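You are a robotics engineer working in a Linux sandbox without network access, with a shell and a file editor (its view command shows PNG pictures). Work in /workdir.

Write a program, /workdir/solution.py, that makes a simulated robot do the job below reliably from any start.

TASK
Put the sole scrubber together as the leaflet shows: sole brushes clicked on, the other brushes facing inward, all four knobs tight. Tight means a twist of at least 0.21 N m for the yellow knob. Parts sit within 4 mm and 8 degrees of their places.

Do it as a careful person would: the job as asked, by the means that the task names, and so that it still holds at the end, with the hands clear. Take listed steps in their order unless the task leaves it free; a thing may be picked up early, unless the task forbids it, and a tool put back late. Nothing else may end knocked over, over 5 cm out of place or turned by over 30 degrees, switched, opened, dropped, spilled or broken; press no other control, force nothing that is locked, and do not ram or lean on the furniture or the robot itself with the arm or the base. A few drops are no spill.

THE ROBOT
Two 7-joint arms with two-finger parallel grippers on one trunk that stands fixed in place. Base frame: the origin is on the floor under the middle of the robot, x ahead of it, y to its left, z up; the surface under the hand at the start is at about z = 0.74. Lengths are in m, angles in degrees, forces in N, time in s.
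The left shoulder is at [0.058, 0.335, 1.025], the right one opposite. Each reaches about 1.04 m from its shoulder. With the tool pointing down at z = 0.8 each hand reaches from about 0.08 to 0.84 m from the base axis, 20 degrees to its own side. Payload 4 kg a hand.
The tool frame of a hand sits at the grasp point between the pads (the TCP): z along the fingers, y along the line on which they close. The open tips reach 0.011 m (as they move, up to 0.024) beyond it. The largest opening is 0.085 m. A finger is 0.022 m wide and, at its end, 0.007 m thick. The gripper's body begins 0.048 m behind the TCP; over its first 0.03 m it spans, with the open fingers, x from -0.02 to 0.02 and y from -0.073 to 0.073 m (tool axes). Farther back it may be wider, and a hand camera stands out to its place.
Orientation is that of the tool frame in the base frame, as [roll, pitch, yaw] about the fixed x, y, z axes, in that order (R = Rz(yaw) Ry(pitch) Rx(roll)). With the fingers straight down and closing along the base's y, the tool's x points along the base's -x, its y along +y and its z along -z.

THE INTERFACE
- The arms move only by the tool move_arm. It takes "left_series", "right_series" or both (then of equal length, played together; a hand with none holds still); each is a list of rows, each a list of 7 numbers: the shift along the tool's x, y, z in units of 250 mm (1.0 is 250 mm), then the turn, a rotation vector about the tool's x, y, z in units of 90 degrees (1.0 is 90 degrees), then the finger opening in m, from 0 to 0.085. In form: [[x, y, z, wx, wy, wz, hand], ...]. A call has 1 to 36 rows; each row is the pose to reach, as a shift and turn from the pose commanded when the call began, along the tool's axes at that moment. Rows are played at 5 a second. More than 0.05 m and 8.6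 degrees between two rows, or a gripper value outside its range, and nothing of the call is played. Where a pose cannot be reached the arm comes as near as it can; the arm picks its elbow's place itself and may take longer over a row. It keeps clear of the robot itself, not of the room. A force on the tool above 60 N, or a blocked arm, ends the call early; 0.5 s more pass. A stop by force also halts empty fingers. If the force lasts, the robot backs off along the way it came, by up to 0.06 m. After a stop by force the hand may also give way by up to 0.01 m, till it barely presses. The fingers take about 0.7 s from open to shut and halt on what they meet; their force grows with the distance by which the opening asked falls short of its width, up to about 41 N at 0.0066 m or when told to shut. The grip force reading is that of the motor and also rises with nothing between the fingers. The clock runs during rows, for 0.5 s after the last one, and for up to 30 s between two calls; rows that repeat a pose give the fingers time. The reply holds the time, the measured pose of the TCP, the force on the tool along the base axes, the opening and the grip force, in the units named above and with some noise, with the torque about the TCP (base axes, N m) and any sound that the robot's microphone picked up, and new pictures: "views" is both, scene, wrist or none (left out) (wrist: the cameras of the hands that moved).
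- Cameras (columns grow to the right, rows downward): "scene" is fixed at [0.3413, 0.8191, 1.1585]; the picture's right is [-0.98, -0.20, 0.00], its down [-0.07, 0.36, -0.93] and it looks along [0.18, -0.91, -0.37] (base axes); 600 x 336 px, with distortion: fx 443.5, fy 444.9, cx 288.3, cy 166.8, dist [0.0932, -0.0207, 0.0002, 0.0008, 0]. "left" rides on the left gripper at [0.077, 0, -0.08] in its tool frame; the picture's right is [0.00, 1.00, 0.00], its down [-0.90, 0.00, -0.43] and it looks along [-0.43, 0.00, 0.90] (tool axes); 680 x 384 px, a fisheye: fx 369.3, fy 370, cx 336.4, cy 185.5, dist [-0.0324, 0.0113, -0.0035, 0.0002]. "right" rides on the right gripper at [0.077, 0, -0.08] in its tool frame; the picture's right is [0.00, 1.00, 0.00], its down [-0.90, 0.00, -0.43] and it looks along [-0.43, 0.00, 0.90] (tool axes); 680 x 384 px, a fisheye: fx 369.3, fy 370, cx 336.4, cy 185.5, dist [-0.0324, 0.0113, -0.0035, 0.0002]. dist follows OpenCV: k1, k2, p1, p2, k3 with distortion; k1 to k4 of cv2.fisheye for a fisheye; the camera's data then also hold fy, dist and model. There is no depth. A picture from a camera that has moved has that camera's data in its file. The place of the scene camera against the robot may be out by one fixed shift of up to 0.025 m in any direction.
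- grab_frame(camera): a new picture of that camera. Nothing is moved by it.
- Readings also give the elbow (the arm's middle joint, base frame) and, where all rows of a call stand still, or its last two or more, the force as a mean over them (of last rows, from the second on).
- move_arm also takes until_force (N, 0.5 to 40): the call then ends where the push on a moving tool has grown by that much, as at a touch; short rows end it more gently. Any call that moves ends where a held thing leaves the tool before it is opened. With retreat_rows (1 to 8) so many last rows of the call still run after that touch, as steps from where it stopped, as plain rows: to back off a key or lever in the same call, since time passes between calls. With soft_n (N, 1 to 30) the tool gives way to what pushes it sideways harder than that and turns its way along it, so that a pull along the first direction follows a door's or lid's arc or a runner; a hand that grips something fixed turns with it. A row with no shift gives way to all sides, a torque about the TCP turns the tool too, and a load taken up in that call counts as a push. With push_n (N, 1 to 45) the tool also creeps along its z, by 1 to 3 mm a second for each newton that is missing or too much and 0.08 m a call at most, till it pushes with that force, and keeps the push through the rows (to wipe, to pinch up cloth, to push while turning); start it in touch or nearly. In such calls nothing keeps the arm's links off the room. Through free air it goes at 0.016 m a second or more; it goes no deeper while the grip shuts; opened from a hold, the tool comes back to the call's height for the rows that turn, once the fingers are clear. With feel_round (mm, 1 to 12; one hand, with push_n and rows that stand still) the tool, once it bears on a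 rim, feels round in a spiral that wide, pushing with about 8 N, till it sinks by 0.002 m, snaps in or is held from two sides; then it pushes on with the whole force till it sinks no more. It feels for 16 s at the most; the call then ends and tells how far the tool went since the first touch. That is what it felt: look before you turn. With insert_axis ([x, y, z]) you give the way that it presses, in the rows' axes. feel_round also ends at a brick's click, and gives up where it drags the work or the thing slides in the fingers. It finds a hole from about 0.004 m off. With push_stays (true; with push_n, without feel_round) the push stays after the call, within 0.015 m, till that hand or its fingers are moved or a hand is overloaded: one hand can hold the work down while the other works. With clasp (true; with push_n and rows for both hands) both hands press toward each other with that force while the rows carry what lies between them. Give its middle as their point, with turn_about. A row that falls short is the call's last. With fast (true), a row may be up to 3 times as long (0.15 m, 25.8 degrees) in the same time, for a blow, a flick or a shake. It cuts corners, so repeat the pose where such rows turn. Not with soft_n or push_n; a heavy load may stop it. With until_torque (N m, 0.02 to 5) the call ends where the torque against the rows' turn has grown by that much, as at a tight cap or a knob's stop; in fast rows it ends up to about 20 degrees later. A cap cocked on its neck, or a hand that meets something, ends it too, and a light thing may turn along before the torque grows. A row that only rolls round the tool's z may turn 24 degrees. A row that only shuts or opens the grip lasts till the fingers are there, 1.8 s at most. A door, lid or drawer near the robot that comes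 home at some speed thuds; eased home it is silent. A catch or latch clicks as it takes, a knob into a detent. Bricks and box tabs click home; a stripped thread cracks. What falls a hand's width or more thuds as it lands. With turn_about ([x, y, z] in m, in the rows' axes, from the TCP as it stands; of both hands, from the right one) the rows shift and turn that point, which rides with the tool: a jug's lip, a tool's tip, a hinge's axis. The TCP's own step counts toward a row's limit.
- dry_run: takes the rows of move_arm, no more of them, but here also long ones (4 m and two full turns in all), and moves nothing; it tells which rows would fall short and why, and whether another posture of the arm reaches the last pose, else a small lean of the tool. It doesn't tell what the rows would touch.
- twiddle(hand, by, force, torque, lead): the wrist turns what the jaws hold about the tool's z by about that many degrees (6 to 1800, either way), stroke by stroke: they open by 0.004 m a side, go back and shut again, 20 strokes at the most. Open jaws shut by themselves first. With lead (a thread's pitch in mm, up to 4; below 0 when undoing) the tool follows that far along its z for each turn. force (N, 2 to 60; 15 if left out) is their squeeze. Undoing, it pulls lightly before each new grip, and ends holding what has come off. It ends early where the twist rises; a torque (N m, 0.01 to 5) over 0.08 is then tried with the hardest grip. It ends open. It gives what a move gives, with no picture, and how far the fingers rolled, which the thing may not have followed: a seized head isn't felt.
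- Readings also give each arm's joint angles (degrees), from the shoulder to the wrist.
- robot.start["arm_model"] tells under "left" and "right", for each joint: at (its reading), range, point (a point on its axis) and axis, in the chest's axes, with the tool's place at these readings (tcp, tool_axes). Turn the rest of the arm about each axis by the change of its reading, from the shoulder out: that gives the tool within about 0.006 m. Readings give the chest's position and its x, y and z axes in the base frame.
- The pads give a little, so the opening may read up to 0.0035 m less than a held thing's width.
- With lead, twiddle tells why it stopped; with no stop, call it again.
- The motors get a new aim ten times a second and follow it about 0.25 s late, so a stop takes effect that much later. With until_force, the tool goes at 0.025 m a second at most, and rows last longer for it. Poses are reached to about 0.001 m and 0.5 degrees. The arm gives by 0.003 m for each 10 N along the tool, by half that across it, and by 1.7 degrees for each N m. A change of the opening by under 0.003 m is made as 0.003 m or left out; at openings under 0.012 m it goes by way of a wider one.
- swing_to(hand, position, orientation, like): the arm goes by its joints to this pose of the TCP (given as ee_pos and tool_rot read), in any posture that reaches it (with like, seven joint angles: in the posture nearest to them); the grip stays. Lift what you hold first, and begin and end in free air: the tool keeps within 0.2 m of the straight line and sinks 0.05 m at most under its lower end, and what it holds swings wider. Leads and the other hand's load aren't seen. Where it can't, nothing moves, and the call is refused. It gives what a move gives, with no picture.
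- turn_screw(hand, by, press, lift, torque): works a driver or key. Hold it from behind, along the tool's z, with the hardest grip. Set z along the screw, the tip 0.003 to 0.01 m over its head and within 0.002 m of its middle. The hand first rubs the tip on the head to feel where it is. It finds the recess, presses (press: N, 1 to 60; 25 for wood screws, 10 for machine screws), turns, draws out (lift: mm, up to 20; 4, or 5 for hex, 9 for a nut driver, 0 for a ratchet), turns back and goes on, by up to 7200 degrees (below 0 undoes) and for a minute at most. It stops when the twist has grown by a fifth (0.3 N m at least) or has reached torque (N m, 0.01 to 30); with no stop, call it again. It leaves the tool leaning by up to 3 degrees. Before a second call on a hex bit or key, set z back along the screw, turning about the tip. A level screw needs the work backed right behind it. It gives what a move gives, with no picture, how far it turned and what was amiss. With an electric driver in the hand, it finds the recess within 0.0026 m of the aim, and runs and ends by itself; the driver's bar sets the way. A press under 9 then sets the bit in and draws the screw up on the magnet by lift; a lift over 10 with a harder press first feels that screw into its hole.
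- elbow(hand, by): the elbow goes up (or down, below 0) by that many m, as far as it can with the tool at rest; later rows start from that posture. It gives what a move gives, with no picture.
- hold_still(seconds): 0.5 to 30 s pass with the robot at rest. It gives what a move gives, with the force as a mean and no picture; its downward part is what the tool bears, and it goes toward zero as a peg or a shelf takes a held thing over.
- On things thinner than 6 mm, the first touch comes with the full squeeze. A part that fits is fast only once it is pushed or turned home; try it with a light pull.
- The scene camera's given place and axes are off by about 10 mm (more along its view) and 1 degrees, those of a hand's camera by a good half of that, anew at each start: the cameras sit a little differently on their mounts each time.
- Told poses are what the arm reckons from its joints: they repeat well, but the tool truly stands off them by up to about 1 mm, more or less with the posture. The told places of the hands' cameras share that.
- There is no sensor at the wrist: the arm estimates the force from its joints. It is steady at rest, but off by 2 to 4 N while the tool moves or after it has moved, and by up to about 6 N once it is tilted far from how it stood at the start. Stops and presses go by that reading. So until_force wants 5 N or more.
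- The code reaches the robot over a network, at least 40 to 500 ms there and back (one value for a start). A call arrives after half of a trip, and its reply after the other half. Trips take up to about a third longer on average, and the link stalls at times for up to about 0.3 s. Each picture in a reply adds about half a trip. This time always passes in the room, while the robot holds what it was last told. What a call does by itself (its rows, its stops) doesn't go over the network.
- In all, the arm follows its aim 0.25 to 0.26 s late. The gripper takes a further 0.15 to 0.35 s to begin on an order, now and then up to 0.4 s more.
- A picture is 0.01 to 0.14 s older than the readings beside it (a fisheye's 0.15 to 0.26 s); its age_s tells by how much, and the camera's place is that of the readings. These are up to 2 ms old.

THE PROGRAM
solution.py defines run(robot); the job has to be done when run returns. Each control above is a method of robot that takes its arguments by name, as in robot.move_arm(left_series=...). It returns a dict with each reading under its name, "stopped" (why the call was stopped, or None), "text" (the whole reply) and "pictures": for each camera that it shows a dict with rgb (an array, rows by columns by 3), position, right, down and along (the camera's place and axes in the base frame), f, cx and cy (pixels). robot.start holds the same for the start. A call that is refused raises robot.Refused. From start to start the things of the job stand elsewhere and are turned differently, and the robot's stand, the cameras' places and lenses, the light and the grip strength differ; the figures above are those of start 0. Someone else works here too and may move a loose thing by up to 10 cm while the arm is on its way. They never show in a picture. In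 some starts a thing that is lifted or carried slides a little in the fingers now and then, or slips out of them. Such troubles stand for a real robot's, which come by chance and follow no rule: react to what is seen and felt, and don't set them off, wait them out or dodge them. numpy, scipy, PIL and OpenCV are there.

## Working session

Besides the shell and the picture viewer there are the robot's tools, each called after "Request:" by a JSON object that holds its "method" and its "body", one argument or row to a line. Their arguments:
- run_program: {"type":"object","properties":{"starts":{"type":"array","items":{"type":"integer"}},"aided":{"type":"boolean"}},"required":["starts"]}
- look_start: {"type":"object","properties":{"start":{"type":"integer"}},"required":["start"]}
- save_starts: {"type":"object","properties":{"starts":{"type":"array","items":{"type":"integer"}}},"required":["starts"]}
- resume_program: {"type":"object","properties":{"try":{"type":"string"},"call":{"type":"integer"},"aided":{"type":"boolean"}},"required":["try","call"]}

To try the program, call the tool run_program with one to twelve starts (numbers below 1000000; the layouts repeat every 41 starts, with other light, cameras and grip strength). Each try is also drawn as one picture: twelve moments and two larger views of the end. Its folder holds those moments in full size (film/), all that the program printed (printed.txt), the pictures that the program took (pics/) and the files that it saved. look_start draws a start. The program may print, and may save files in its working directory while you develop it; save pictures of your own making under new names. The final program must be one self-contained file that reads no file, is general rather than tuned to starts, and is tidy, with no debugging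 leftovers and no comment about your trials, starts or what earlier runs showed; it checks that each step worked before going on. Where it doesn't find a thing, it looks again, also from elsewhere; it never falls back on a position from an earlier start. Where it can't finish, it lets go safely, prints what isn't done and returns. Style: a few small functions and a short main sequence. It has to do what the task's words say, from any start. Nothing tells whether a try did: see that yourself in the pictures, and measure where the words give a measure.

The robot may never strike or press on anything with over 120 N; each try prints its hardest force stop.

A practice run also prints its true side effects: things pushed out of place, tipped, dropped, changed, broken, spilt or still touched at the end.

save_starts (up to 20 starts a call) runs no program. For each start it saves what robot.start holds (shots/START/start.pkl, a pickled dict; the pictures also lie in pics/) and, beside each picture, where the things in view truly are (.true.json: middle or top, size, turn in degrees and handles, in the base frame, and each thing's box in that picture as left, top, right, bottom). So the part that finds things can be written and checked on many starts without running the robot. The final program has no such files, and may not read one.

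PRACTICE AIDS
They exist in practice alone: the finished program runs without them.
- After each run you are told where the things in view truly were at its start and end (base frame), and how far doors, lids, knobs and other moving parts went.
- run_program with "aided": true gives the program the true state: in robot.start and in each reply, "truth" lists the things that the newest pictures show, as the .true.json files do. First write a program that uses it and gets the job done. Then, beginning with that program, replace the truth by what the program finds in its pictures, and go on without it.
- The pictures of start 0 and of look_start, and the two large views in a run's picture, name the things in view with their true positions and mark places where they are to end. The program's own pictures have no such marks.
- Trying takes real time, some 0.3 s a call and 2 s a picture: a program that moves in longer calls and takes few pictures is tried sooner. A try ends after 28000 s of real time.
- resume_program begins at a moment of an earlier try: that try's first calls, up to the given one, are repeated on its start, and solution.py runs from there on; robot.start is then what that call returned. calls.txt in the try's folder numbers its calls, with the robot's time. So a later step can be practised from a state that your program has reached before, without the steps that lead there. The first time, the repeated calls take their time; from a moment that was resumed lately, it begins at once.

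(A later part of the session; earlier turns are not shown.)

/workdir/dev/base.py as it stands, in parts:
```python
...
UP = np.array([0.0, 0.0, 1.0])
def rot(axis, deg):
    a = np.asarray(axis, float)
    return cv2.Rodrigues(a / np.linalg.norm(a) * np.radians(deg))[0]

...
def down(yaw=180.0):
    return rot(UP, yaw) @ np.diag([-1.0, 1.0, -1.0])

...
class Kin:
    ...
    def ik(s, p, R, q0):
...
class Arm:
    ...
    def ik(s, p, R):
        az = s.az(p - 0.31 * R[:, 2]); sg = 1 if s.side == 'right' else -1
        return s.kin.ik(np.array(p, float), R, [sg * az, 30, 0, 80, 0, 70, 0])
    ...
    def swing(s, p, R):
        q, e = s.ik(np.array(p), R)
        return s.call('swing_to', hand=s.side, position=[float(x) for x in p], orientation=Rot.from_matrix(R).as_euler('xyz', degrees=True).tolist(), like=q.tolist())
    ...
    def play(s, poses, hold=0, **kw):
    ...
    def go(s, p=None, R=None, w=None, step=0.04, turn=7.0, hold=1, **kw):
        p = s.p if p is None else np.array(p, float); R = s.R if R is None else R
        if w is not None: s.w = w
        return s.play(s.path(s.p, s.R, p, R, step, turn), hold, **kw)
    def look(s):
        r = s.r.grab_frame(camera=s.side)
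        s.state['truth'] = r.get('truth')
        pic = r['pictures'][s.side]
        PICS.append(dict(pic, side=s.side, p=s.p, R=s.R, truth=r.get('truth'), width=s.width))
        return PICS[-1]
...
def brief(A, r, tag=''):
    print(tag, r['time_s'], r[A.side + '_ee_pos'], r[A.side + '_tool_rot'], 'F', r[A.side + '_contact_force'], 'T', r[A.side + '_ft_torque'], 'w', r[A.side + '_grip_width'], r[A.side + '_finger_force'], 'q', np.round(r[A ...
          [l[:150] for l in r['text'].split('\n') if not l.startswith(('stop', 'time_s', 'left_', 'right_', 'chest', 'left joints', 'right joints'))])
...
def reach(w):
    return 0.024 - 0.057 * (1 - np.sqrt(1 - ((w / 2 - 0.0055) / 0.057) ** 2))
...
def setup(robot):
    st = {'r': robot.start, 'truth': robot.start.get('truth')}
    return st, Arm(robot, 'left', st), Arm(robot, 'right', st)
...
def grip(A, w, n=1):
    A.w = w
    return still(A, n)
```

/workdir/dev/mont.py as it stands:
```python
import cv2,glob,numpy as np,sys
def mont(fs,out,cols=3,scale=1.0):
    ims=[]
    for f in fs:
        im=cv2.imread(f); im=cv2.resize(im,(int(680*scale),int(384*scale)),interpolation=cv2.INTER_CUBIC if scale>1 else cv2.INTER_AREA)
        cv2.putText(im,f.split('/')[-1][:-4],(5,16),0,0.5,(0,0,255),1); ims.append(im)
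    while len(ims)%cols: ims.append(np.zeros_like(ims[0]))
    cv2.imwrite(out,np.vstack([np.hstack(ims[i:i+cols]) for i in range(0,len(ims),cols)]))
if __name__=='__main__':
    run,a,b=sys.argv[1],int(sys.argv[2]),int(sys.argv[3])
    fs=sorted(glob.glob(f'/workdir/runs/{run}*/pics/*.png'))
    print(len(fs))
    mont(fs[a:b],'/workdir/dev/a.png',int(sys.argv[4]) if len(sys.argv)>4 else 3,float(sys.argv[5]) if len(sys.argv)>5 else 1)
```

View /workdir/dev/a.png

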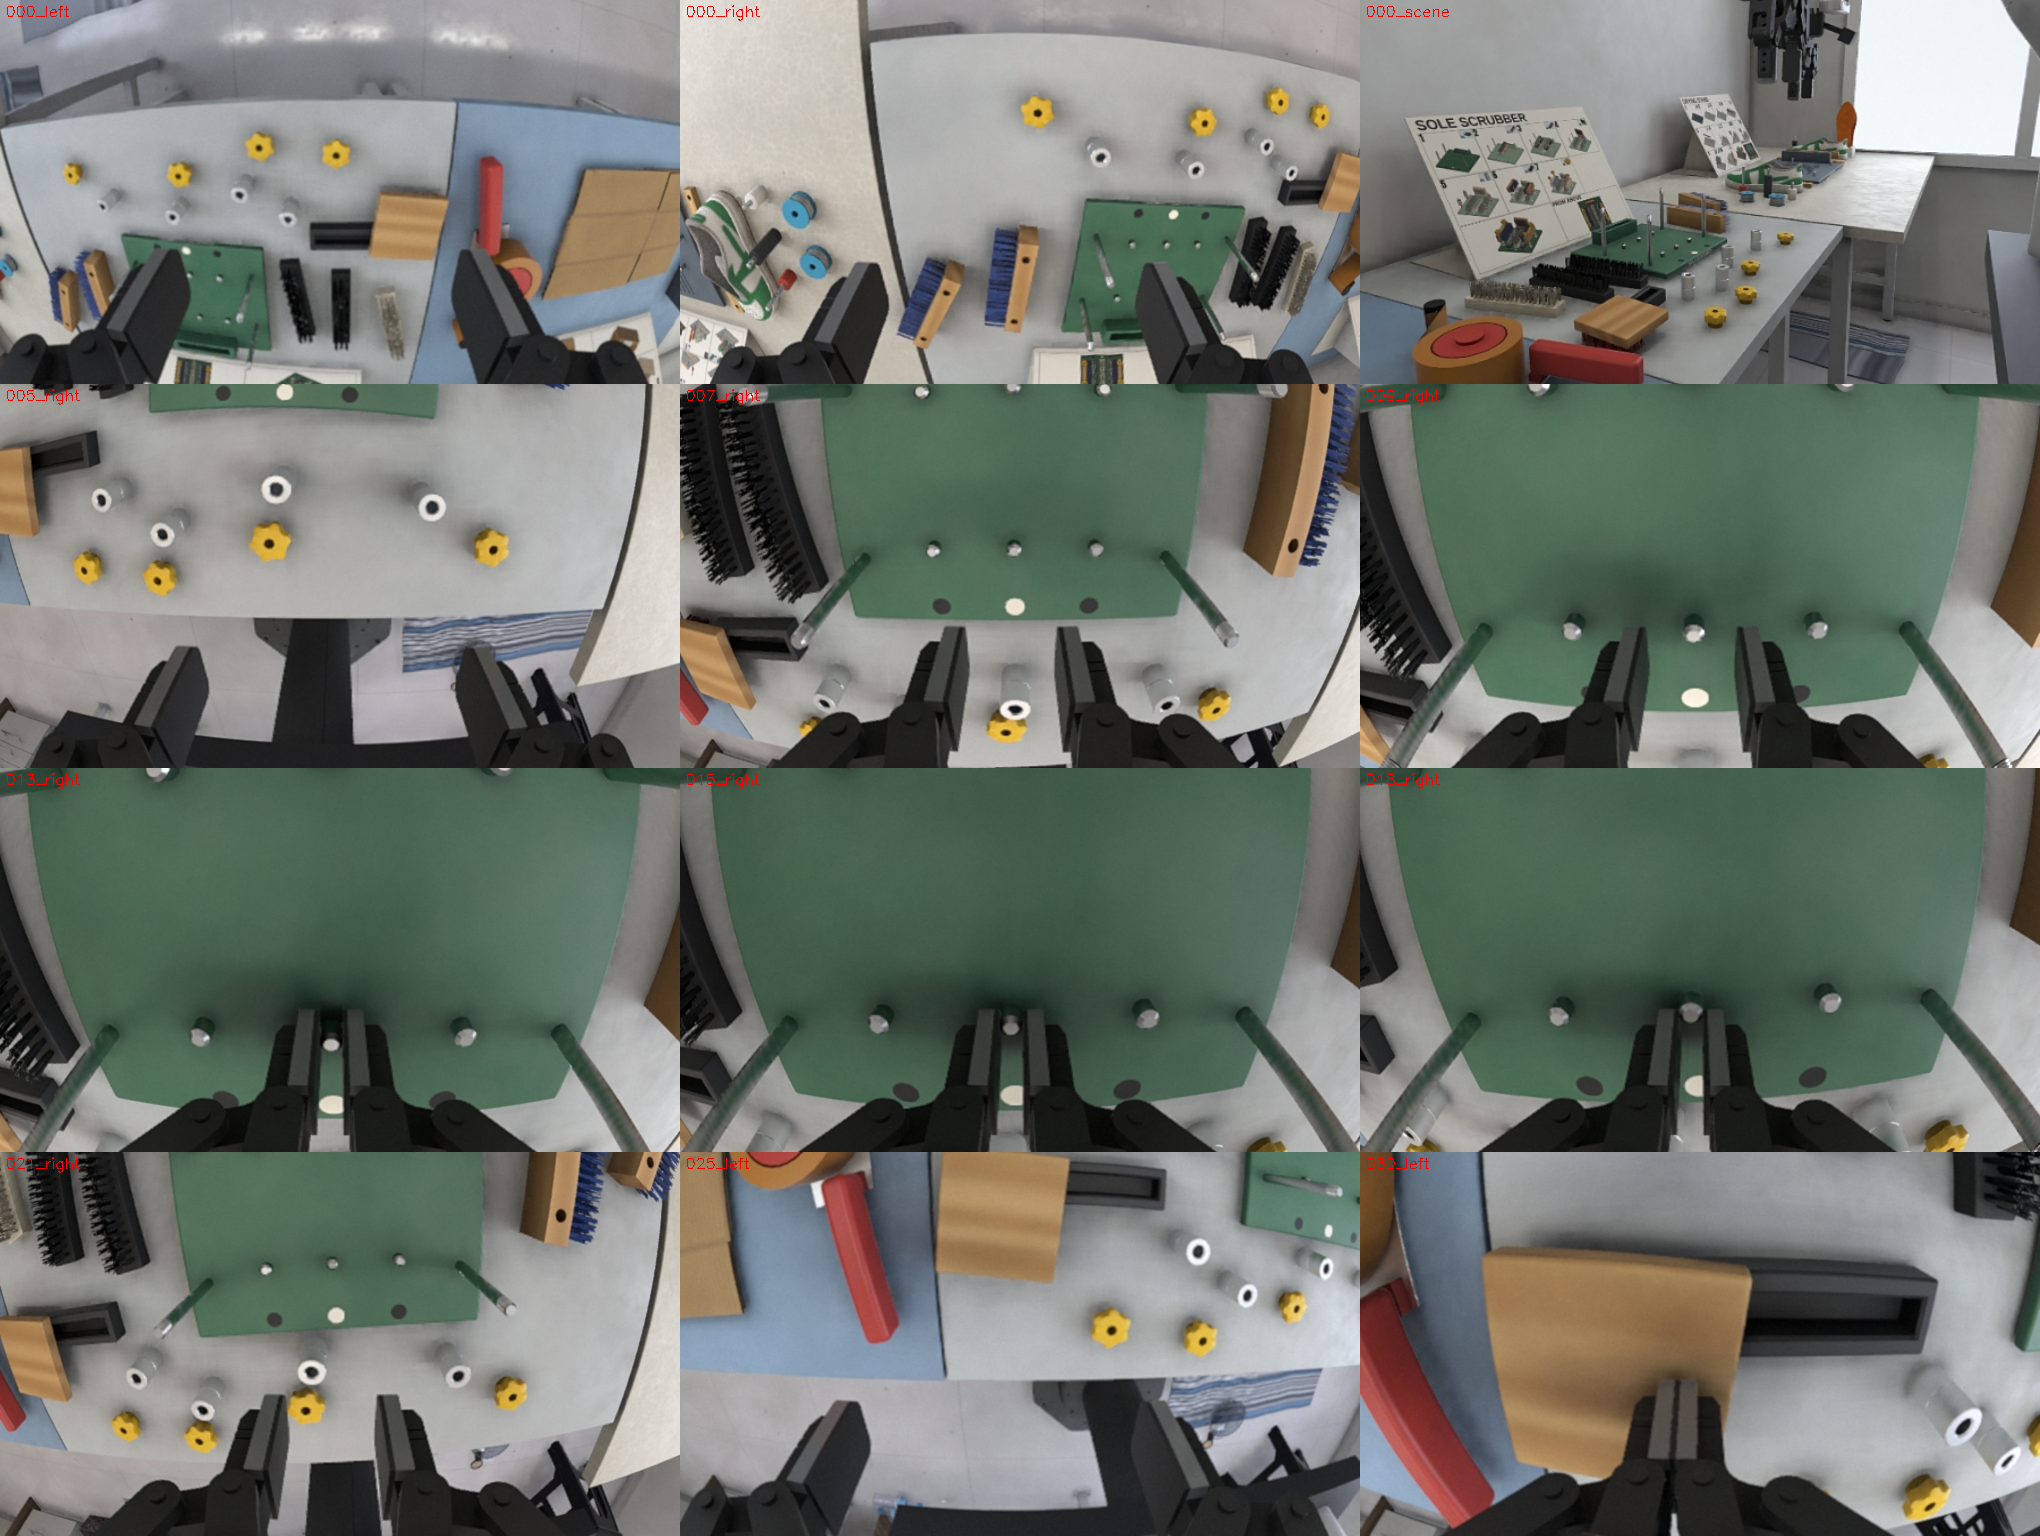

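```bash
cd /workdir
sed -n 50,62p runs/011_start29/calls.txt; cat dev/base.py > solution.py && cat >> solution.py <<'EOF'

def toe(A):
    A.look()
    t = [t for t in A.state['truth'] if 'toe' in t['name']][0]
    print('   toe', t['centre'], t['yaw'], t['tilt'], t['foot_top_z'])
    a = np.radians(t['yaw'] - 90)
    return np.array(t['centre']), np.array([np.cos(a), np.sin(a), 0]), t['tilt']
def straddle(A, c, d, depth, th0, creep):
    yaw = np.degrees(np.arctan2(d[1], d[0])) - 90
    if not 90 < yaw % 360 < 280: yaw += 180
    R0 = down(yaw); side = np.cross(d, UP)
    def pose(s, th, z):
        Q = rot(side, th); edge = c - d * (0.0425 - s); edge[2] = z
        return edge + Q @ (d * 0.0427 + UP * 0.0105), Q @ R0
    z = 0.772 - depth
    A.go(*pose(-0.005, th0, 0.81), 0.085); A.go(*pose(-0.005, th0, z), step=0.01)
    A.go(*pose(0.003, th0, z), step=0.002)
    n = 20
    r = A.play([pose(0.003 + creep * k / n, th0 * (1 - k / n), z) for k in range(1, n + 1)], hold=1, until_force=15)
    brief(A, A.go([A.p[0], A.p[1], 0.771], step=0.002, until_force=15), 'deeper')
    brief(A, grip(A, 0.06), 'grip')

def run(robot):
    st, L, R = setup(robot)
    R.swing([0.35, -0.45, 1.05], down(180)); L.swing([0.42, 0.19, 0.95], down(180))
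    c, u, tilt = toe(L)
    straddle(L, c, u, 0.005, 10, 0.003)
    z = L.p[2]; L.go(L.p + UP * 0.06); L.go([0.575, 0.15, z + 0.06]); L.go([0.575, 0.15, z + 0.0005], step=0.01); grip(L, 0.085); L.go(L.p + UP * 0.06, step=0.01)
    c, u, tilt = toe(L)
    p = c - u * 0.025
    L.go([p[0], p[1], 0.82], w=0.0); L.go([p[0], p[1], 0.80])
    brief(L, L.go([p[0], p[1], 0.781], step=0.003, until_force=6), 'tip'); toe(L)
    L.go([p[0], p[1], 0.87], step=0.01)
    c, u, tilt = toe(L)
    if tilt > 80: return
    phi = 90 - tilt
    def en(a):
        a = np.radians(a); return u * np.cos(a) + UP * np.sin(a), -u * np.sin(a) + UP * np.cos(a)
    e, n = en(phi)
    foot = c - 0.0425 * e + 0.004 * n
    print('foot', foot)
    foot[2] = 0.742
    al = 42; ea, na = en(al)
    best = None
    for sg in (1, -1):
        z = -ea; y = sg * na; Rm = np.array([np.cross(y, z), y, z]).T
        q, err = L.ik(c, Rm); print(sg, q.round(), err)
        if best is None or abs(q[6]) < best[0]: best = abs(q[6]), Rm
    Rm = best[1]
    w = 0.055
    def tcp(corner, over, w):
        return corner - over * ea + na * w / 2 + ea * reach(w)
    corner = lambda a: foot + 0.081 * en(a)[0] - 0.020 * en(a)[1]
    print('corner', corner(phi))
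    p0 = tcp(corner(phi) + u * 0.003, 0.012, w)
    L.go(L.p + [0, 0, 0.05], w=w)
    brief(L, L.swing(p0 + ea * 0.04 + UP * 0.06, Rm), 'swing')
    L.go(p0 + u * 0.02 + UP * 0.02, Rm); toe(L)
    r = L.go(p0 + u * 0.015, step=0.005, until_force=6); brief(L, r, 'low'); toe(L)
    if r['stopped']: return
    brief(L, L.go(p0, step=0.003), 'under'); toe(L)
    brief(L, L.play([(tcp(corner(a), 0.014, w), Rm, w) for a in np.linspace(phi, al, 8)], hold=2), 'raised'); toe(L)
    brief(L, L.play([(tcp(corner(al), 0.016, ww), Rm, ww) for ww in np.linspace(w, 0.032, 6)], hold=2), 'closing'); toe(L)
    brief(L, grip(L, 0.0), 'grip'); toe(L)
    L.go(L.p + UP * 0.08, step=0.02); toe(L)
    Q = rot(np.cross(u, UP), 90 - al)
    brief(L, L.go(R=Q @ Rm), 'upright'); toe(L)
    brief(L, L.go([L.p[0], L.p[1], 0.80], step=0.004, until_force=6), 'table'); toe(L)
    L.go(L.p + UP * 0.002); grip(L, 0.038); toe(L)
    L.go([L.p[0], L.p[1], 0.815], step=0.004); toe(L)
    brief(L, grip(L, 0.0), 'regrip'); L.go(L.p + UP * 0.05); toe(L)
EOF
```

```text
50 100.2 s grab_frame
51 101.8 s move_arm
52 103.0 s move_arm
53 104.1 s move_arm
54 104.2 s grab_frame
55 105.8 s move_arm
56 107.0 s move_arm
57 109.6 s move_arm
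58 109.7 s grab_frame
59 111.2 s move_arm
60 112.1 s move_arm
61 114.2 s move_arm
62 114.3 s grab_frame
```

Request:
{"method": "run_program", "body": {
  "starts": [29],
  "aided": true
}}

```text
start 29: the program ran to its end; ended at 46 s after 21 calls; force stops 0; side effects: none; picture: runs/014_start29/film.png
truly, at the start (base frame, m): scrubber base middle [0.669, -0.034, 0.792], turned -88.0 degrees; red toe brush middle [0.42, 0.191, 0.756], turned -85.0 degrees; blue side brush middle [0.636, -0.203, 0.76], turned -93.0 degrees; blue side brush middle [0.519, -0.346, 0.76], turned -45.0 degrees; spacer sleeve middle [0.46, 0.295, 0.759], turned 5.0 degrees; spacer sleeve middle [0.466, -0.108, 0.759], turned -76.0 degrees; spacer sleeve middle [0.521, -0.225, 0.759], turned -175.0 degrees; spacer sleeve middle [0.636, -0.32, 0.759], turned -175.0 degrees; black sole brush middle [0.74, 0.128, 0.758], turned -99.0 degrees; cream sole brush middle [0.685, 0.282, 0.758], turned -80.0 degrees; black sole brush middle [0.709, 0.198, 0.758], turned -101.0 degrees; yellow knob middle [0.507, 0.242, 0.75], turned 140.0 degrees; yellow knob middle [0.51, 0.038, 0.75], turned 94.0 degrees; yellow knob middle [0.793, -0.21, 0.75], turned 90.0 degrees; yellow knob middle [0.473, -0.185, 0.75], turned 177.0 degrees
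truly, at the end (base frame, m): scrubber base middle [0.669, -0.034, 0.792], turned -88.0 degrees; red toe brush middle [0.568, 0.127, 0.757], turned -68.0 degrees; blue side brush middle [0.636, -0.203, 0.76], turned -93.0 degrees; blue side brush middle [0.519, -0.346, 0.76], turned -45.0 degrees; spacer sleeve middle [0.46, 0.295, 0.759], turned 5.0 degrees; spacer sleeve middle [0.466, -0.108, 0.759], turned -76.0 degrees; spacer sleeve middle [0.521, -0.225, 0.759], turned -175.0 degrees; spacer sleeve middle [0.636, -0.32, 0.759], turned -175.0 degrees; black sole brush middle [0.74, 0.128, 0.758], turned -99.0 degrees; cream sole brush middle [0.685, 0.282, 0.758], turned -80.0 degrees; black sole brush middle [0.709, 0.198, 0.758], turned -101.0 degrees; yellow knob middle [0.507, 0.242, 0.75], turned 140.0 degrees; yellow knob middle [0.51, 0.038, 0.75], turned 94.0 degrees; yellow knob middle [0.473, -0.185, 0.75], turned 177.0 degrees; red tape gun middle [0.597, 0.424, 0.769], turned 10.0 degrees; short white post middle [0.565, -0.56, 0.764], turned 90.0 degrees
   toe [0.42, 0.191, 0.756] -85.0 90 [0.74, 0.772]
deeper 28.8 [0.4144, 0.1908, 0.7709] [179.9, 0.1, -85.0] F [0.7, -0.4, -0.4] T [-0.04, 0.1, 0.15] w 0.0853 0.1 q [12, 37, -13, 118, 18, 26, 46]  []
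grip 30.0 [0.4144, 0.1908, 0.7712] [179.9, 0.1, -85.0] F [0.7, -0.4, 0.4] T [-0.03, 0.13, 0.14] w 0.0848 28.6 q [12, 37, -13, 118, 18, 27, 46]  []
   toe [0.576, 0.144, 0.77] -85.0 90 [0.738, 0.801]
tip 43.0 [0.6018, 0.146, 0.7914] [-179.9, 0.2, -85.0] F [1.0, -0.8, 2.7] T [0.13, -0.23, -0.06] w 0.0 15.9 q [10, 52, -16, 77, 16, 54, 55] in row 6 (left hand): the force on the tool changed by as much as was asked; the c []
   toe [0.568, 0.127, 0.761] -69.0 69 [0.723, 0.799]
   toe [0.568, 0.127, 0.757] -68.0 90 [0.74, 0.774]
```

```bash
cd /workdir && cat runs/014_start29/calls.txt | head -14; python3 - <<'EOF'
s=open('solution.py').read()
s=s.replace("L.go([0.575, 0.15, z + 0.06]); L.go([0.575, 0.15, z + 0.0005], step=0.01)","L.go([0.44, 0.17, z + 0.06], rot(UP, 85) @ L.R); L.go([0.44, 0.17, z + 0.0005], step=0.01)")
open('solution.py','w').write(s)
EOF
```

```text
1 6.5 s swing_to
2 15.5 s swing_to
3 15.6 s grab_frame
4 19.2 s move_arm
5 20.9 s move_arm
6 22.5 s move_arm
7 27.3 s move_arm
8 28.8 s move_arm
9 30.0 s move_arm
10 31.3 s move_arm
11 33.0 s move_arm
12 35.0 s move_arm
13 37.1 s move_arm
14 39.2 s move_arm
```

Request:
{"method": "run_program", "body": {
  "starts": [29],
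  "aided": true
}}

```text
start 29: the program ran to its end; ended at 84 s after 49 calls; force stops 0; side effects: none; picture: runs/015_start29/film.png
truly, at the start (base frame, m): scrubber base middle [0.669, -0.034, 0.792], turned -88.0 degrees; red toe brush middle [0.42, 0.191, 0.756], turned -85.0 degrees; blue side brush middle [0.636, -0.203, 0.76], turned -93.0 degrees; blue side brush middle [0.519, -0.346, 0.76], turned -45.0 degrees; spacer sleeve middle [0.46, 0.295, 0.759], turned 5.0 degrees; spacer sleeve middle [0.466, -0.108, 0.759], turned -76.0 degrees; spacer sleeve middle [0.521, -0.225, 0.759], turned -175.0 degrees; spacer sleeve middle [0.636, -0.32, 0.759], turned -175.0 degrees; black sole brush middle [0.74, 0.128, 0.758], turned -99.0 degrees; cream sole brush middle [0.685, 0.282, 0.758], turned -80.0 degrees; black sole brush middle [0.709, 0.198, 0.758], turned -101.0 degrees; yellow knob middle [0.507, 0.242, 0.75], turned 140.0 degrees; yellow knob middle [0.51, 0.038, 0.75], turned 94.0 degrees; yellow knob middle [0.793, -0.21, 0.75], turned 90.0 degrees; yellow knob middle [0.473, -0.185, 0.75], turned 177.0 degrees
truly, at the end (base frame, m): scrubber base middle [0.669, -0.034, 0.792], turned -88.0 degrees; red toe brush middle [0.503, 0.127, 0.755], turned -88.0 degrees; blue side brush middle [0.636, -0.203, 0.76], turned -93.0 degrees; blue side brush middle [0.519, -0.346, 0.76], turned -45.0 degrees; spacer sleeve middle [0.46, 0.295, 0.759], turned 5.0 degrees; spacer sleeve middle [0.466, -0.108, 0.759], turned -76.0 degrees; spacer sleeve middle [0.521, -0.225, 0.759], turned -175.0 degrees; spacer sleeve middle [0.636, -0.32, 0.759], turned -175.0 degrees; black sole brush middle [0.74, 0.128, 0.758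], turned -99.0 degrees; cream sole brush middle [0.685, 0.282, 0.758], turned -80.0 degrees; black sole brush middle [0.709, 0.198, 0.758], turned -101.0 degrees; yellow knob middle [0.507, 0.242, 0.75], turned 140.0 degrees; yellow knob middle [0.51, 0.038, 0.75], turned 94.0 degrees; yellow knob middle [0.793, -0.21, 0.75], turned 90.0 degrees; yellow knob middle [0.473, -0.185, 0.75], turned 177.0 degrees; red tape gun middle [0.597, 0.424, 0.769], turned 10.0 degrees
5.6 [0.4965, 0.1269, 0.7879] [179.5, 0.1, 0.0] F [-0.2, 0.5, 1.7] T [0.23, -0.05, 0.1] w 0.0 22.3 q [28, 42, 6, 99, -7, 40, -18] in row 7 (left hand): the force on the tool changed by as much as was asked; the c []
   toe [0.466, 0.125, 0.754] -88.0 67 [0.723, 0.786]
   toe [0.466, 0.125, 0.755] -88.0 67 [0.723, 0.786]
foot [0.5066596  0.12641986 0.74207595]
1 [  50.   54.    0.  138.  -45.  -56. -102.] 0.00016780127219049137
-1 [  50.   54.    0.  138.  135.   56. -102.] 0.00011317590416447505
corner [0.42433426 0.123545   0.75523912]
swing 56.1 [0.404, 0.123, 0.8677] [-132.0, 0.1, -87.8] F [2.7, 2.0, -0.3] T [-0.37, 0.33, -0.34] w 0.0556 0.0 q [59, 31, -4, 144, 110, 48, -82]  []
   toe [0.466, 0.125, 0.755] -88.0 67 [0.723, 0.786]
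low 59.1 [0.4199, 0.1232, 0.781] [-132.2, 0.1, -88.2] F [1.7, -0.1, 1.1] T [-0.19, 0.12, 0.1] w 0.0556 0.1 q [55, 50, -5, 143, 127, 58, -101]  []
   toe [0.466, 0.125, 0.755] -88.0 67 [0.723, 0.786]
under 61.0 [0.4339, 0.1241, 0.781] [-132.2, 0.1, -88.2] F [0.9, 1.1, 2.0] T [-0.36, 0.09, -0.27] w 0.0556 0.1 q [53, 50, -4, 142, 128, 57, -100]  []
   toe [0.466, 0.125, 0.755] -88.0 67 [0.723, 0.786]
raised 63.6 [0.4477, 0.1246, 0.8056] [-131.8, -0.2, -87.9] F [2.8, 1.2, 0.8] T [-0.32, 0.41, -0.48] w 0.0556 0.3 q [52, 45, -2, 141, 128, 53, -95]  []
   toe [0.483, 0.126, 0.763] -88.0 54 [0.725, 0.801]
closing 65.9 [0.438, 0.1244, 0.7978] [-131.8, -0.2, -88.2] F [1.5, 1.0, 1.5] T [-0.12, 0.42, -0.34] w 0.0324 0.2 q [53, 46, -3, 142, 128, 55, -97]  []
   toe [0.487, 0.126, 0.756] -88.0 90 [0.74, 0.772]
grip 67.5 [0.438, 0.1244, 0.7981] [-131.8, -0.2, -88.2] F [1.8, 1.0, 1.4] T [-0.11, 0.4, -0.34] w 0.0 20.9 q [53, 46, -3, 142, 128, 55, -97]  []
   toe [0.493, 0.127, 0.755] -88.0 72 [0.727, 0.783]
   toe [0.494, 0.127, 0.755] -88.0 67 [0.723, 0.786]
upright 72.4 [0.4384, 0.124, 0.878] [179.8, 0.1, -87.6] F [-0.1, -2.1, 1.1] T [0.23, -0.06, 0.1] w 0.0 20.4 q [6, 32, -32, 103, 21, 51, 40]  []
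   toe [0.494, 0.127, 0.755] -88.0 67 [0.723, 0.786]
table 77.3 [0.4385, 0.1237, 0.7996] [179.9, 0.1, -87.6] F [0.0, 0.3, -1.5] T [-0.1, 0.1, 0.0] w 0.0 20.7 q [10, 40, -27, 107, 27, 39, 35]  []
   toe [0.494, 0.127, 0.755] -88.0 67 [0.723, 0.786]
   toe [0.503, 0.127, 0.755] -88.0 67 [0.723, 0.786]
   toe [0.503, 0.127, 0.755] -88.0 67 [0.723, 0.786]
regrip 82.8 [0.4381, 0.1238, 0.8149] [179.9, 0.1, -87.6] F [0.3, 0.6, -2.8] T [-0.07, 0.14, -0.17] w 0.0 24.1 q [10, 38, -28, 107, 26, 42, 36]  []
   toe [0.503, 0.127, 0.755] -88.0 67 [0.723, 0.786]
```

```bash
cd /workdir && head -8 runs/015_start29/printed.txt | cut -c1-200; cat runs/015_start29/calls.txt | tr '\n' ';'; python3 dev/mont.py 015 3 15 3
```

```text
   toe [0.42, 0.191, 0.756] -85.0 90 [0.74, 0.772]
deeper 28.8 [0.4136, 0.1909, 0.7707] [179.6, 0.2, -85.0] F [0.7, -0.8, -0.9] T [0.06, 0.05, 0.12] w 0.0853 0.1 q [12, 37, -12, 118, 16, 27, 48]  []
grip 30.0 [0.4136, 0.1909, 0.7707] [179.6, 0.2, -85.0] F [0.5, -0.9, -0.8] T [0.07, 0.03, 0.11] w 0.0605 0.0 q [12, 37, -12, 118, 16, 27, 48]  []
   toe [0.472, 0.126, 0.756] -87.0 90 [0.74, 0.772]
tip 45.6 [0.4965, 0.1269, 0.7879] [179.5, 0.1, 0.0] F [-0.2, 0.5, 1.7] T [0.23, -0.05, 0.1] w 0.0 22.3 q [28, 42, 6, 99, -7, 40, -18] in row 7 (left hand): the force on the tool changed by as much as 
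   toe [0.466, 0.125, 0.754] -88.0 67 [0.723, 0.786]
   toe [0.466, 0.125, 0.755] -88.0 67 [0.723, 0.786]
foot [0.5066596  0.12641986 0.74207595]
1 6.5 s swing_to;2 15.5 s swing_to;3 15.6 s grab_frame;4 19.2 s move_arm;5 20.9 s move_arm;6 22.5 s move_arm;7 27.3 s move_arm;8 28.8 s move_arm;9 30.0 s move_arm;10 31.1 s move_arm;11 34.6 s move_arm;12 37.2 s move_arm;13 39.0 s move_arm;14 41.0 s move_arm;15 41.0 s grab_frame;16 42.8 s move_arm;17 43.7 s move_arm;18 45.6 s move_arm;19 45.7 s grab_frame;20 48.3 s move_arm;21 48.3 s grab_frame;22 49.5 s move_arm;23 56.1 s swing_to;24 57.2 s move_arm;25 57.3 s grab_frame;26 59.1 s move_arm;27 59.1 s grab_frame;28 61.0 s move_arm;29 61.0 s grab_frame;30 63.6 s move_arm;31 63.7 s grab_frame;32 65.9 s move_arm;33 66.0 s grab_frame;34 67.5 s move_arm;35 67.5 s grab_frame;36 69.2 s move_arm;37 69.2 s grab_frame;38 72.4 s move_arm;39 72.5 s grab_frame;40 77.3 s move_arm;41 77.3 s grab_frame;42 78.3 s move_arm;43 79.7 s move_arm;44 79.8 s grab_frame;45 81.4 s move_arm;46 81.5 s grab_frame;47 82.8 s move_arm;48 84.0 s move_arm;49 84.1 s grab_frame;19
```

View /workdir/dev/a.png

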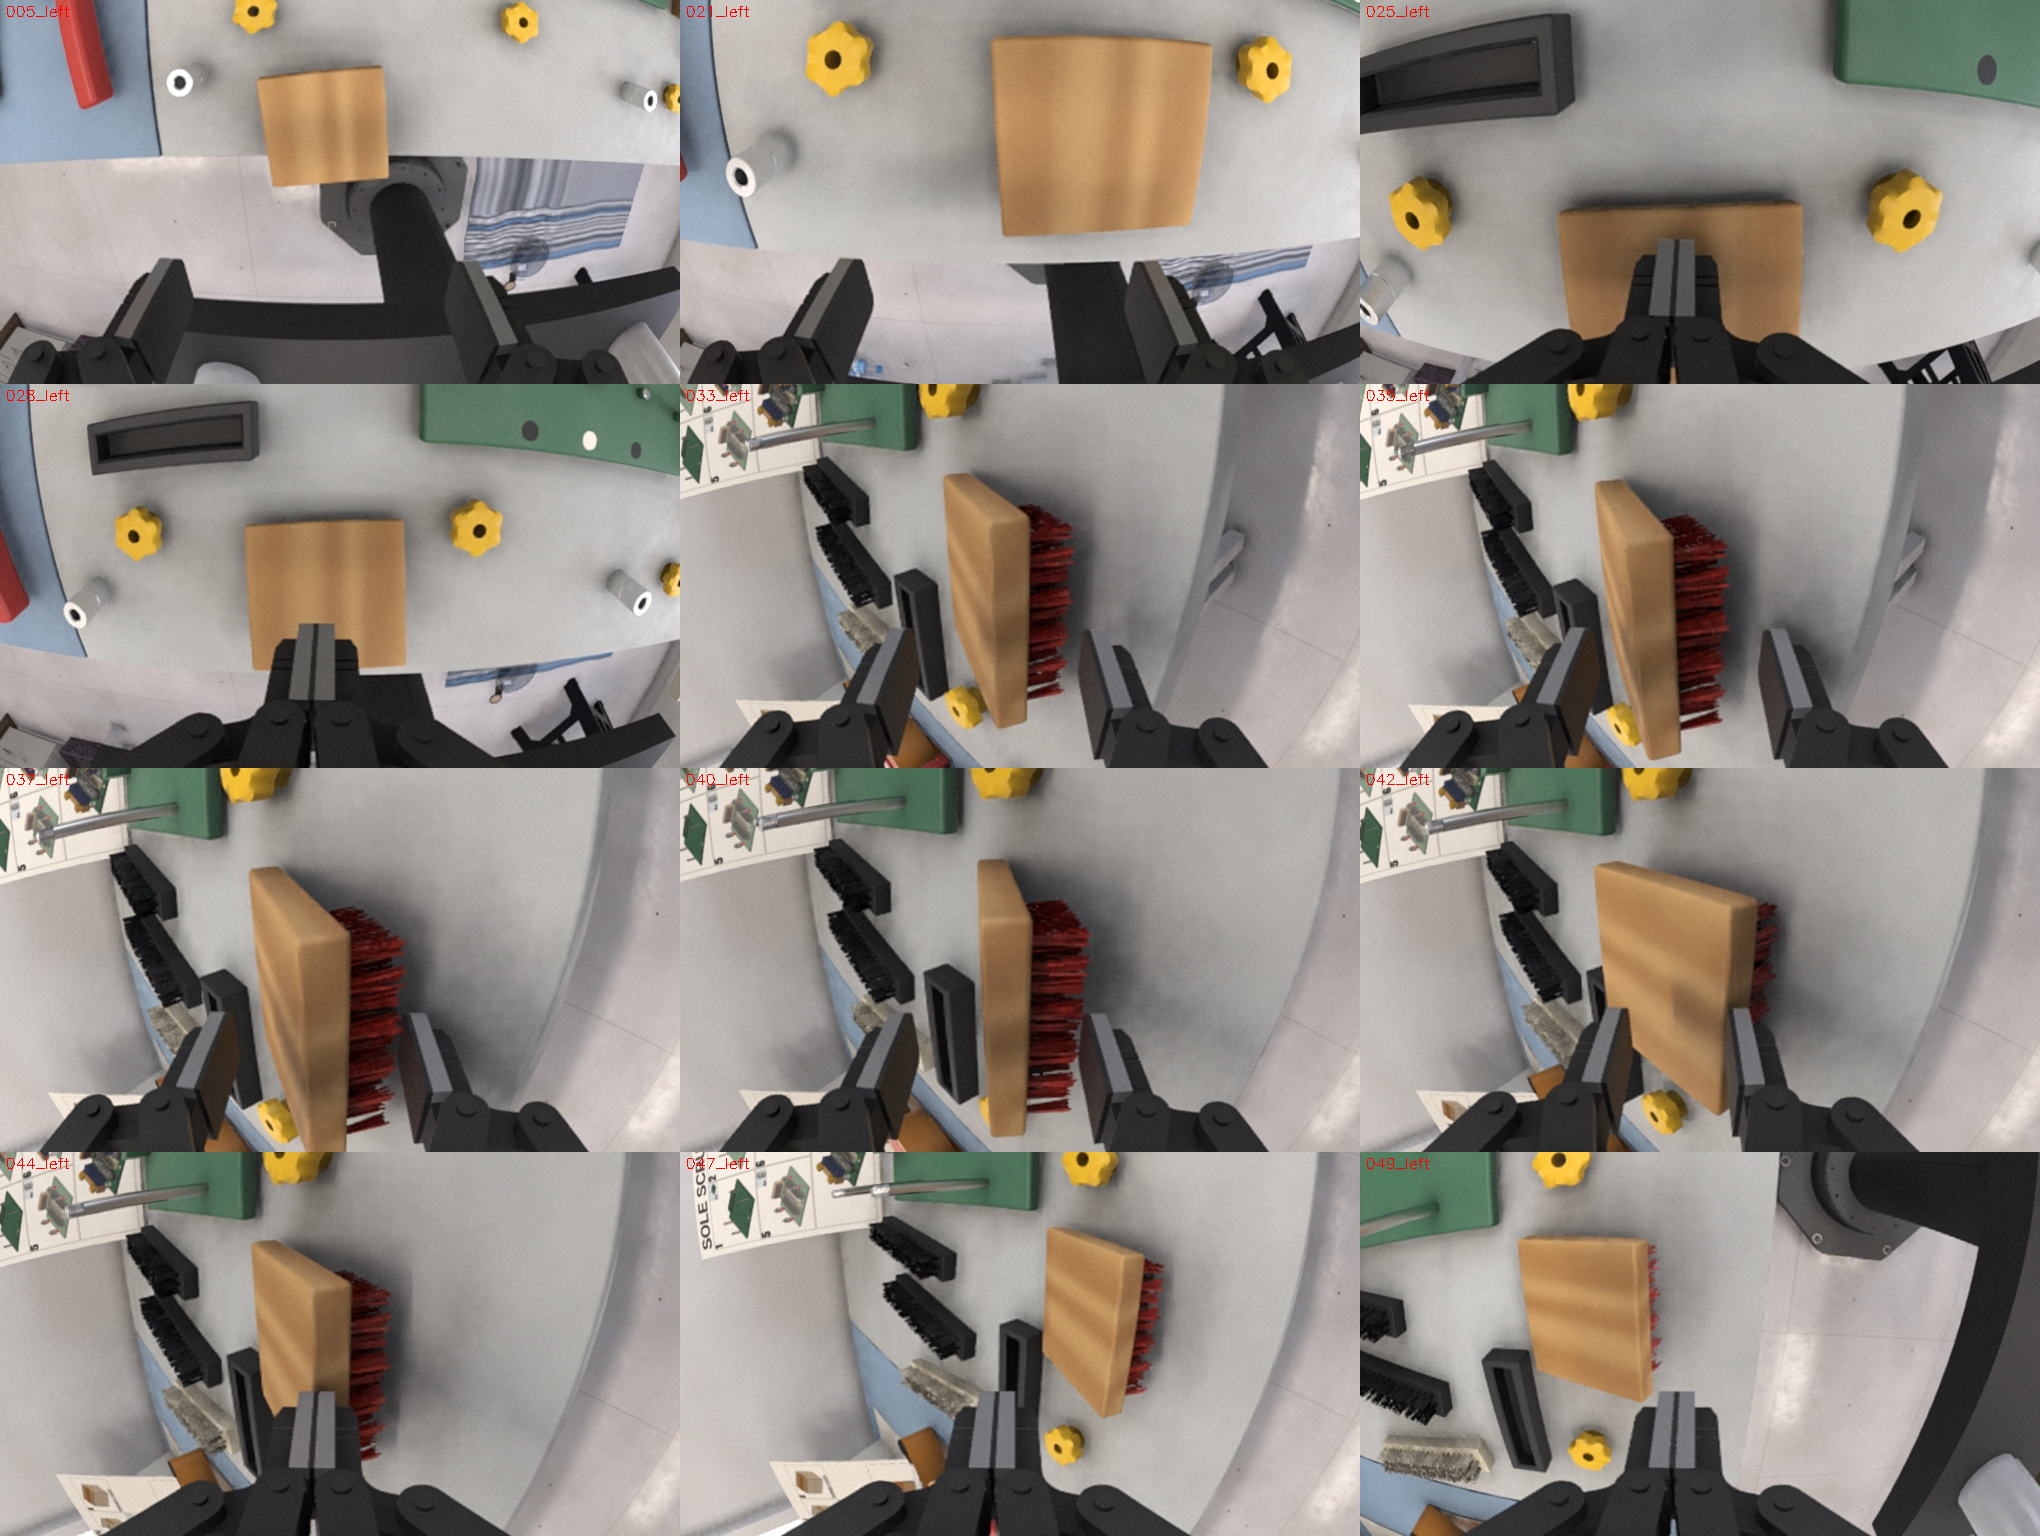

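```bash
cd /workdir
cat dev/base.py > solution.py && cat >> solution.py <<'EOF'

def toe(A):
    A.look()
    t = [t for t in A.state['truth'] if 'toe' in t['name']][0]
    print('   toe', t['centre'], t['yaw'], t['tilt'], t['foot_top_z'])
    a = np.radians(t['yaw'] - 90)
    return np.array(t['centre']), np.array([np.cos(a), np.sin(a), 0]), t['tilt']

def run(robot):
    st, L, R = setup(robot)
    c, u, tilt = toe(L)
    al = 36; a = np.radians(al)
    ea, na = u * np.cos(a) + UP * np.sin(a), -u * np.sin(a) + UP * np.cos(a)
    z = -ea; y = na; Rm = np.array([np.cross(y, z), y, z]).T
    w = 0.046
    corner = c + u * 0.0407
    tcp = lambda tip: tip + na * w / 2 + ea * reach(w)
    tip = corner - u * 0.011; tip[2] = 0.74 + 0.008 * np.cos(a)
    L.go(L.p + [0, 0, 0.03], w=w)
    brief(L, L.swing(tcp(tip) + u * 0.025 + UP * 0.07, Rm), 'swing')
    L.go(tcp(tip) + u * 0.025 + UP * 0.012, Rm); print('nominal', tcp(tip))
    r = L.go(L.p - UP * 0.02, step=0.002, until_force=5); brief(L, r, 'touch'); toe(L)
    p = tcp(tip) - u * 0.004; p[2] = L.p[2] + 0.0015
    L.go([L.p[0], L.p[1], p[2]], Rm)
    brief(L, L.go(p, Rm, step=0.003), 'under'); toe(L)
    brief(L, grip(L, 0.0), 'grip'); toe(L)
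    brief(L, L.go(L.p + UP * 0.03, step=0.004), 'up'); toe(L)
    L.go(L.p + UP * 0.06, step=0.02); toe(L)
    Q = rot(np.cross(u, UP), 90 - al)
    brief(L, L.go(R=Q @ Rm), 'upright'); toe(L)
    brief(L, L.go([L.p[0], L.p[1], 0.80], step=0.004, until_force=6), 'table'); toe(L)
    L.go(L.p + UP * 0.002); grip(L, 0.038); toe(L)
    L.go([L.p[0], L.p[1], 0.815], step=0.004); toe(L)
    brief(L, grip(L, 0.0), 'regrip'); L.go(L.p + UP * 0.05); toe(L)
EOF
```

```text
(no output)
```

Request:
{"method": "resume_program", "body": {
  "try": "015_start29",
  "call": 21,
  "aided": true
}}

```text
start 29: the program ran to its end; ended at 84 s after 27 calls; force stops 0; side effects: sc toe is still touched; picture: runs/016_start29/film.png
truly, at the start (base frame, m): scrubber base middle [0.669, -0.034, 0.792], turned -88.0 degrees; red toe brush middle [0.42, 0.191, 0.756], turned -85.0 degrees; blue side brush middle [0.636, -0.203, 0.76], turned -93.0 degrees; blue side brush middle [0.519, -0.346, 0.76], turned -45.0 degrees; spacer sleeve middle [0.46, 0.295, 0.759], turned 5.0 degrees; spacer sleeve middle [0.466, -0.108, 0.759], turned -76.0 degrees; spacer sleeve middle [0.521, -0.225, 0.759], turned -175.0 degrees; spacer sleeve middle [0.636, -0.32, 0.759], turned -175.0 degrees; black sole brush middle [0.74, 0.128, 0.758], turned -99.0 degrees; cream sole brush middle [0.685, 0.282, 0.758], turned -80.0 degrees; black sole brush middle [0.709, 0.198, 0.758], turned -101.0 degrees; yellow knob middle [0.507, 0.242, 0.75], turned 140.0 degrees; yellow knob middle [0.51, 0.038, 0.75], turned 94.0 degrees; yellow knob middle [0.793, -0.21, 0.75], turned 90.0 degrees; yellow knob middle [0.473, -0.185, 0.75], turned 177.0 degrees
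truly, at the end (base frame, m): scrubber base middle [0.669, -0.034, 0.792], turned -88.0 degrees; red toe brush middle [0.436, 0.123, 0.832], turned -88.0 degrees; blue side brush middle [0.636, -0.203, 0.76], turned -93.0 degrees; blue side brush middle [0.519, -0.346, 0.76], turned -45.0 degrees; spacer sleeve middle [0.46, 0.295, 0.759], turned 5.0 degrees; spacer sleeve middle [0.466, -0.108, 0.759], turned -76.0 degrees; spacer sleeve middle [0.521, -0.225, 0.759], turned -175.0 degrees; spacer sleeve middle [0.636, -0.32, 0.759], turned -175.0 degrees; black sole brush middle [0.74, 0.128, 0.758], turned -99.0 degrees; cream sole brush middle [0.685, 0.282, 0.758], turned -80.0 degrees; black sole brush middle [0.709, 0.198, 0.758], turned -101.0 degrees; yellow knob middle [0.507, 0.242, 0.75], turned 140.0 degrees; yellow knob middle [0.51, 0.038, 0.75], turned 94.0 degrees; yellow knob middle [0.793, -0.21, 0.75], turned 90.0 degrees; yellow knob middle [0.473, -0.185, 0.75], turned 177.0 degrees; red tape gun middle [0.597, 0.424, 0.769], turned 10.0 degrees
   toe [0.466, 0.125, 0.755] -88.0 67 [0.723, 0.786]
swing 58.1 [0.4074, 0.1226, 0.8478] [126.2, 0.0, 92.0] F [2.5, 0.5, 0.8] T [-0.33, 0.26, -0.39] w 0.0464 0.0 q [31, 55, -50, 145, -72, -93, -83]  []
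nominal [0.43265011 0.1238354  0.77756827]
touch 61.7 [0.4079, 0.1233, 0.7781] [125.8, -0.2, 92.0] F [0.2, 0.6, 2.9] T [-0.27, 0.2, -0.04] w 0.0464 0.0 q [35, 70, -42, 144, -63, -100, -92] in row 9 (left hand): the force on the tool changed by as much as was asked; the c []
   toe [0.467, 0.126, 0.755] -88.0 67 [0.723, 0.786]
under 65.5 [0.4362, 0.1238, 0.7803] [126.1, 0.2, 92.0] F [0.0, 1.3, 0.5] T [-0.39, 0.22, -0.39] w 0.0467 0.4 q [30, 67, -40, 142, -58, -96, -87]  []
   toe [0.472, 0.125, 0.755] -88.0 67 [0.723, 0.786]
grip 67.4 [0.4364, 0.1238, 0.7802] [126.1, -0.1, 92.0] F [1.1, 1.4, 0.6] T [-0.37, 0.19, -0.32] w 0.034 27.8 q [30, 67, -40, 142, -58, -96, -86]  []
   toe [0.477, 0.125, 0.757] -88.0 64 [0.724, 0.789]
up 69.8 [0.4361, 0.1241, 0.81] [126.1, -0.1, 92.0] F [2.7, 0.3, 0.2] T [-0.29, 0.36, -0.25] w 0.0332 27.0 q [28, 61, -44, 142, -62, -93, -83]  []
   toe [0.477, 0.126, 0.785] -88.0 62 [0.75, 0.819]
   toe [0.477, 0.126, 0.844] -88.0 61 [0.81, 0.879]
upright 74.0 [0.4363, 0.1239, 0.8702] [179.9, 0.2, 92.0] F [-1.3, -1.9, -1.5] T [0.24, -0.23, 0.24] w 0.0332 25.6 q [-13, 52, -74, 104, -125, -69, 10]  []
   toe [0.44, 0.124, 0.822] -88.0 7 [0.777, 0.866]
table 77.4 [0.4363, 0.1238, 0.8306] [179.8, 0.1, 92.0] F [-0.5, -0.1, -0.3] T [0.05, 0.04, 0.12] w 0.0332 26.1 q [-12, 55, -70, 106, -121, -64, 7] in row 12 (left hand): the force on the tool changed by as much as was asked; the  []
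   toe [0.44, 0.124, 0.782] -88.0 6 [0.738, 0.826]
   toe [0.437, 0.124, 0.782] -88.0 6 [0.738, 0.826]
   toe [0.437, 0.124, 0.782] -88.0 6 [0.738, 0.826]
regrip 82.8 [0.4357, 0.1242, 0.8154] [179.8, 0.1, 92.1] F [0.4, 0.5, -0.6] T [0.01, 0.0, 0.04] w 0.0321 28.3 q [-11, 56, -68, 107, -119, -63, 6]  []
   toe [0.436, 0.123, 0.832] -88.0 0 [0.79, 0.875]
```

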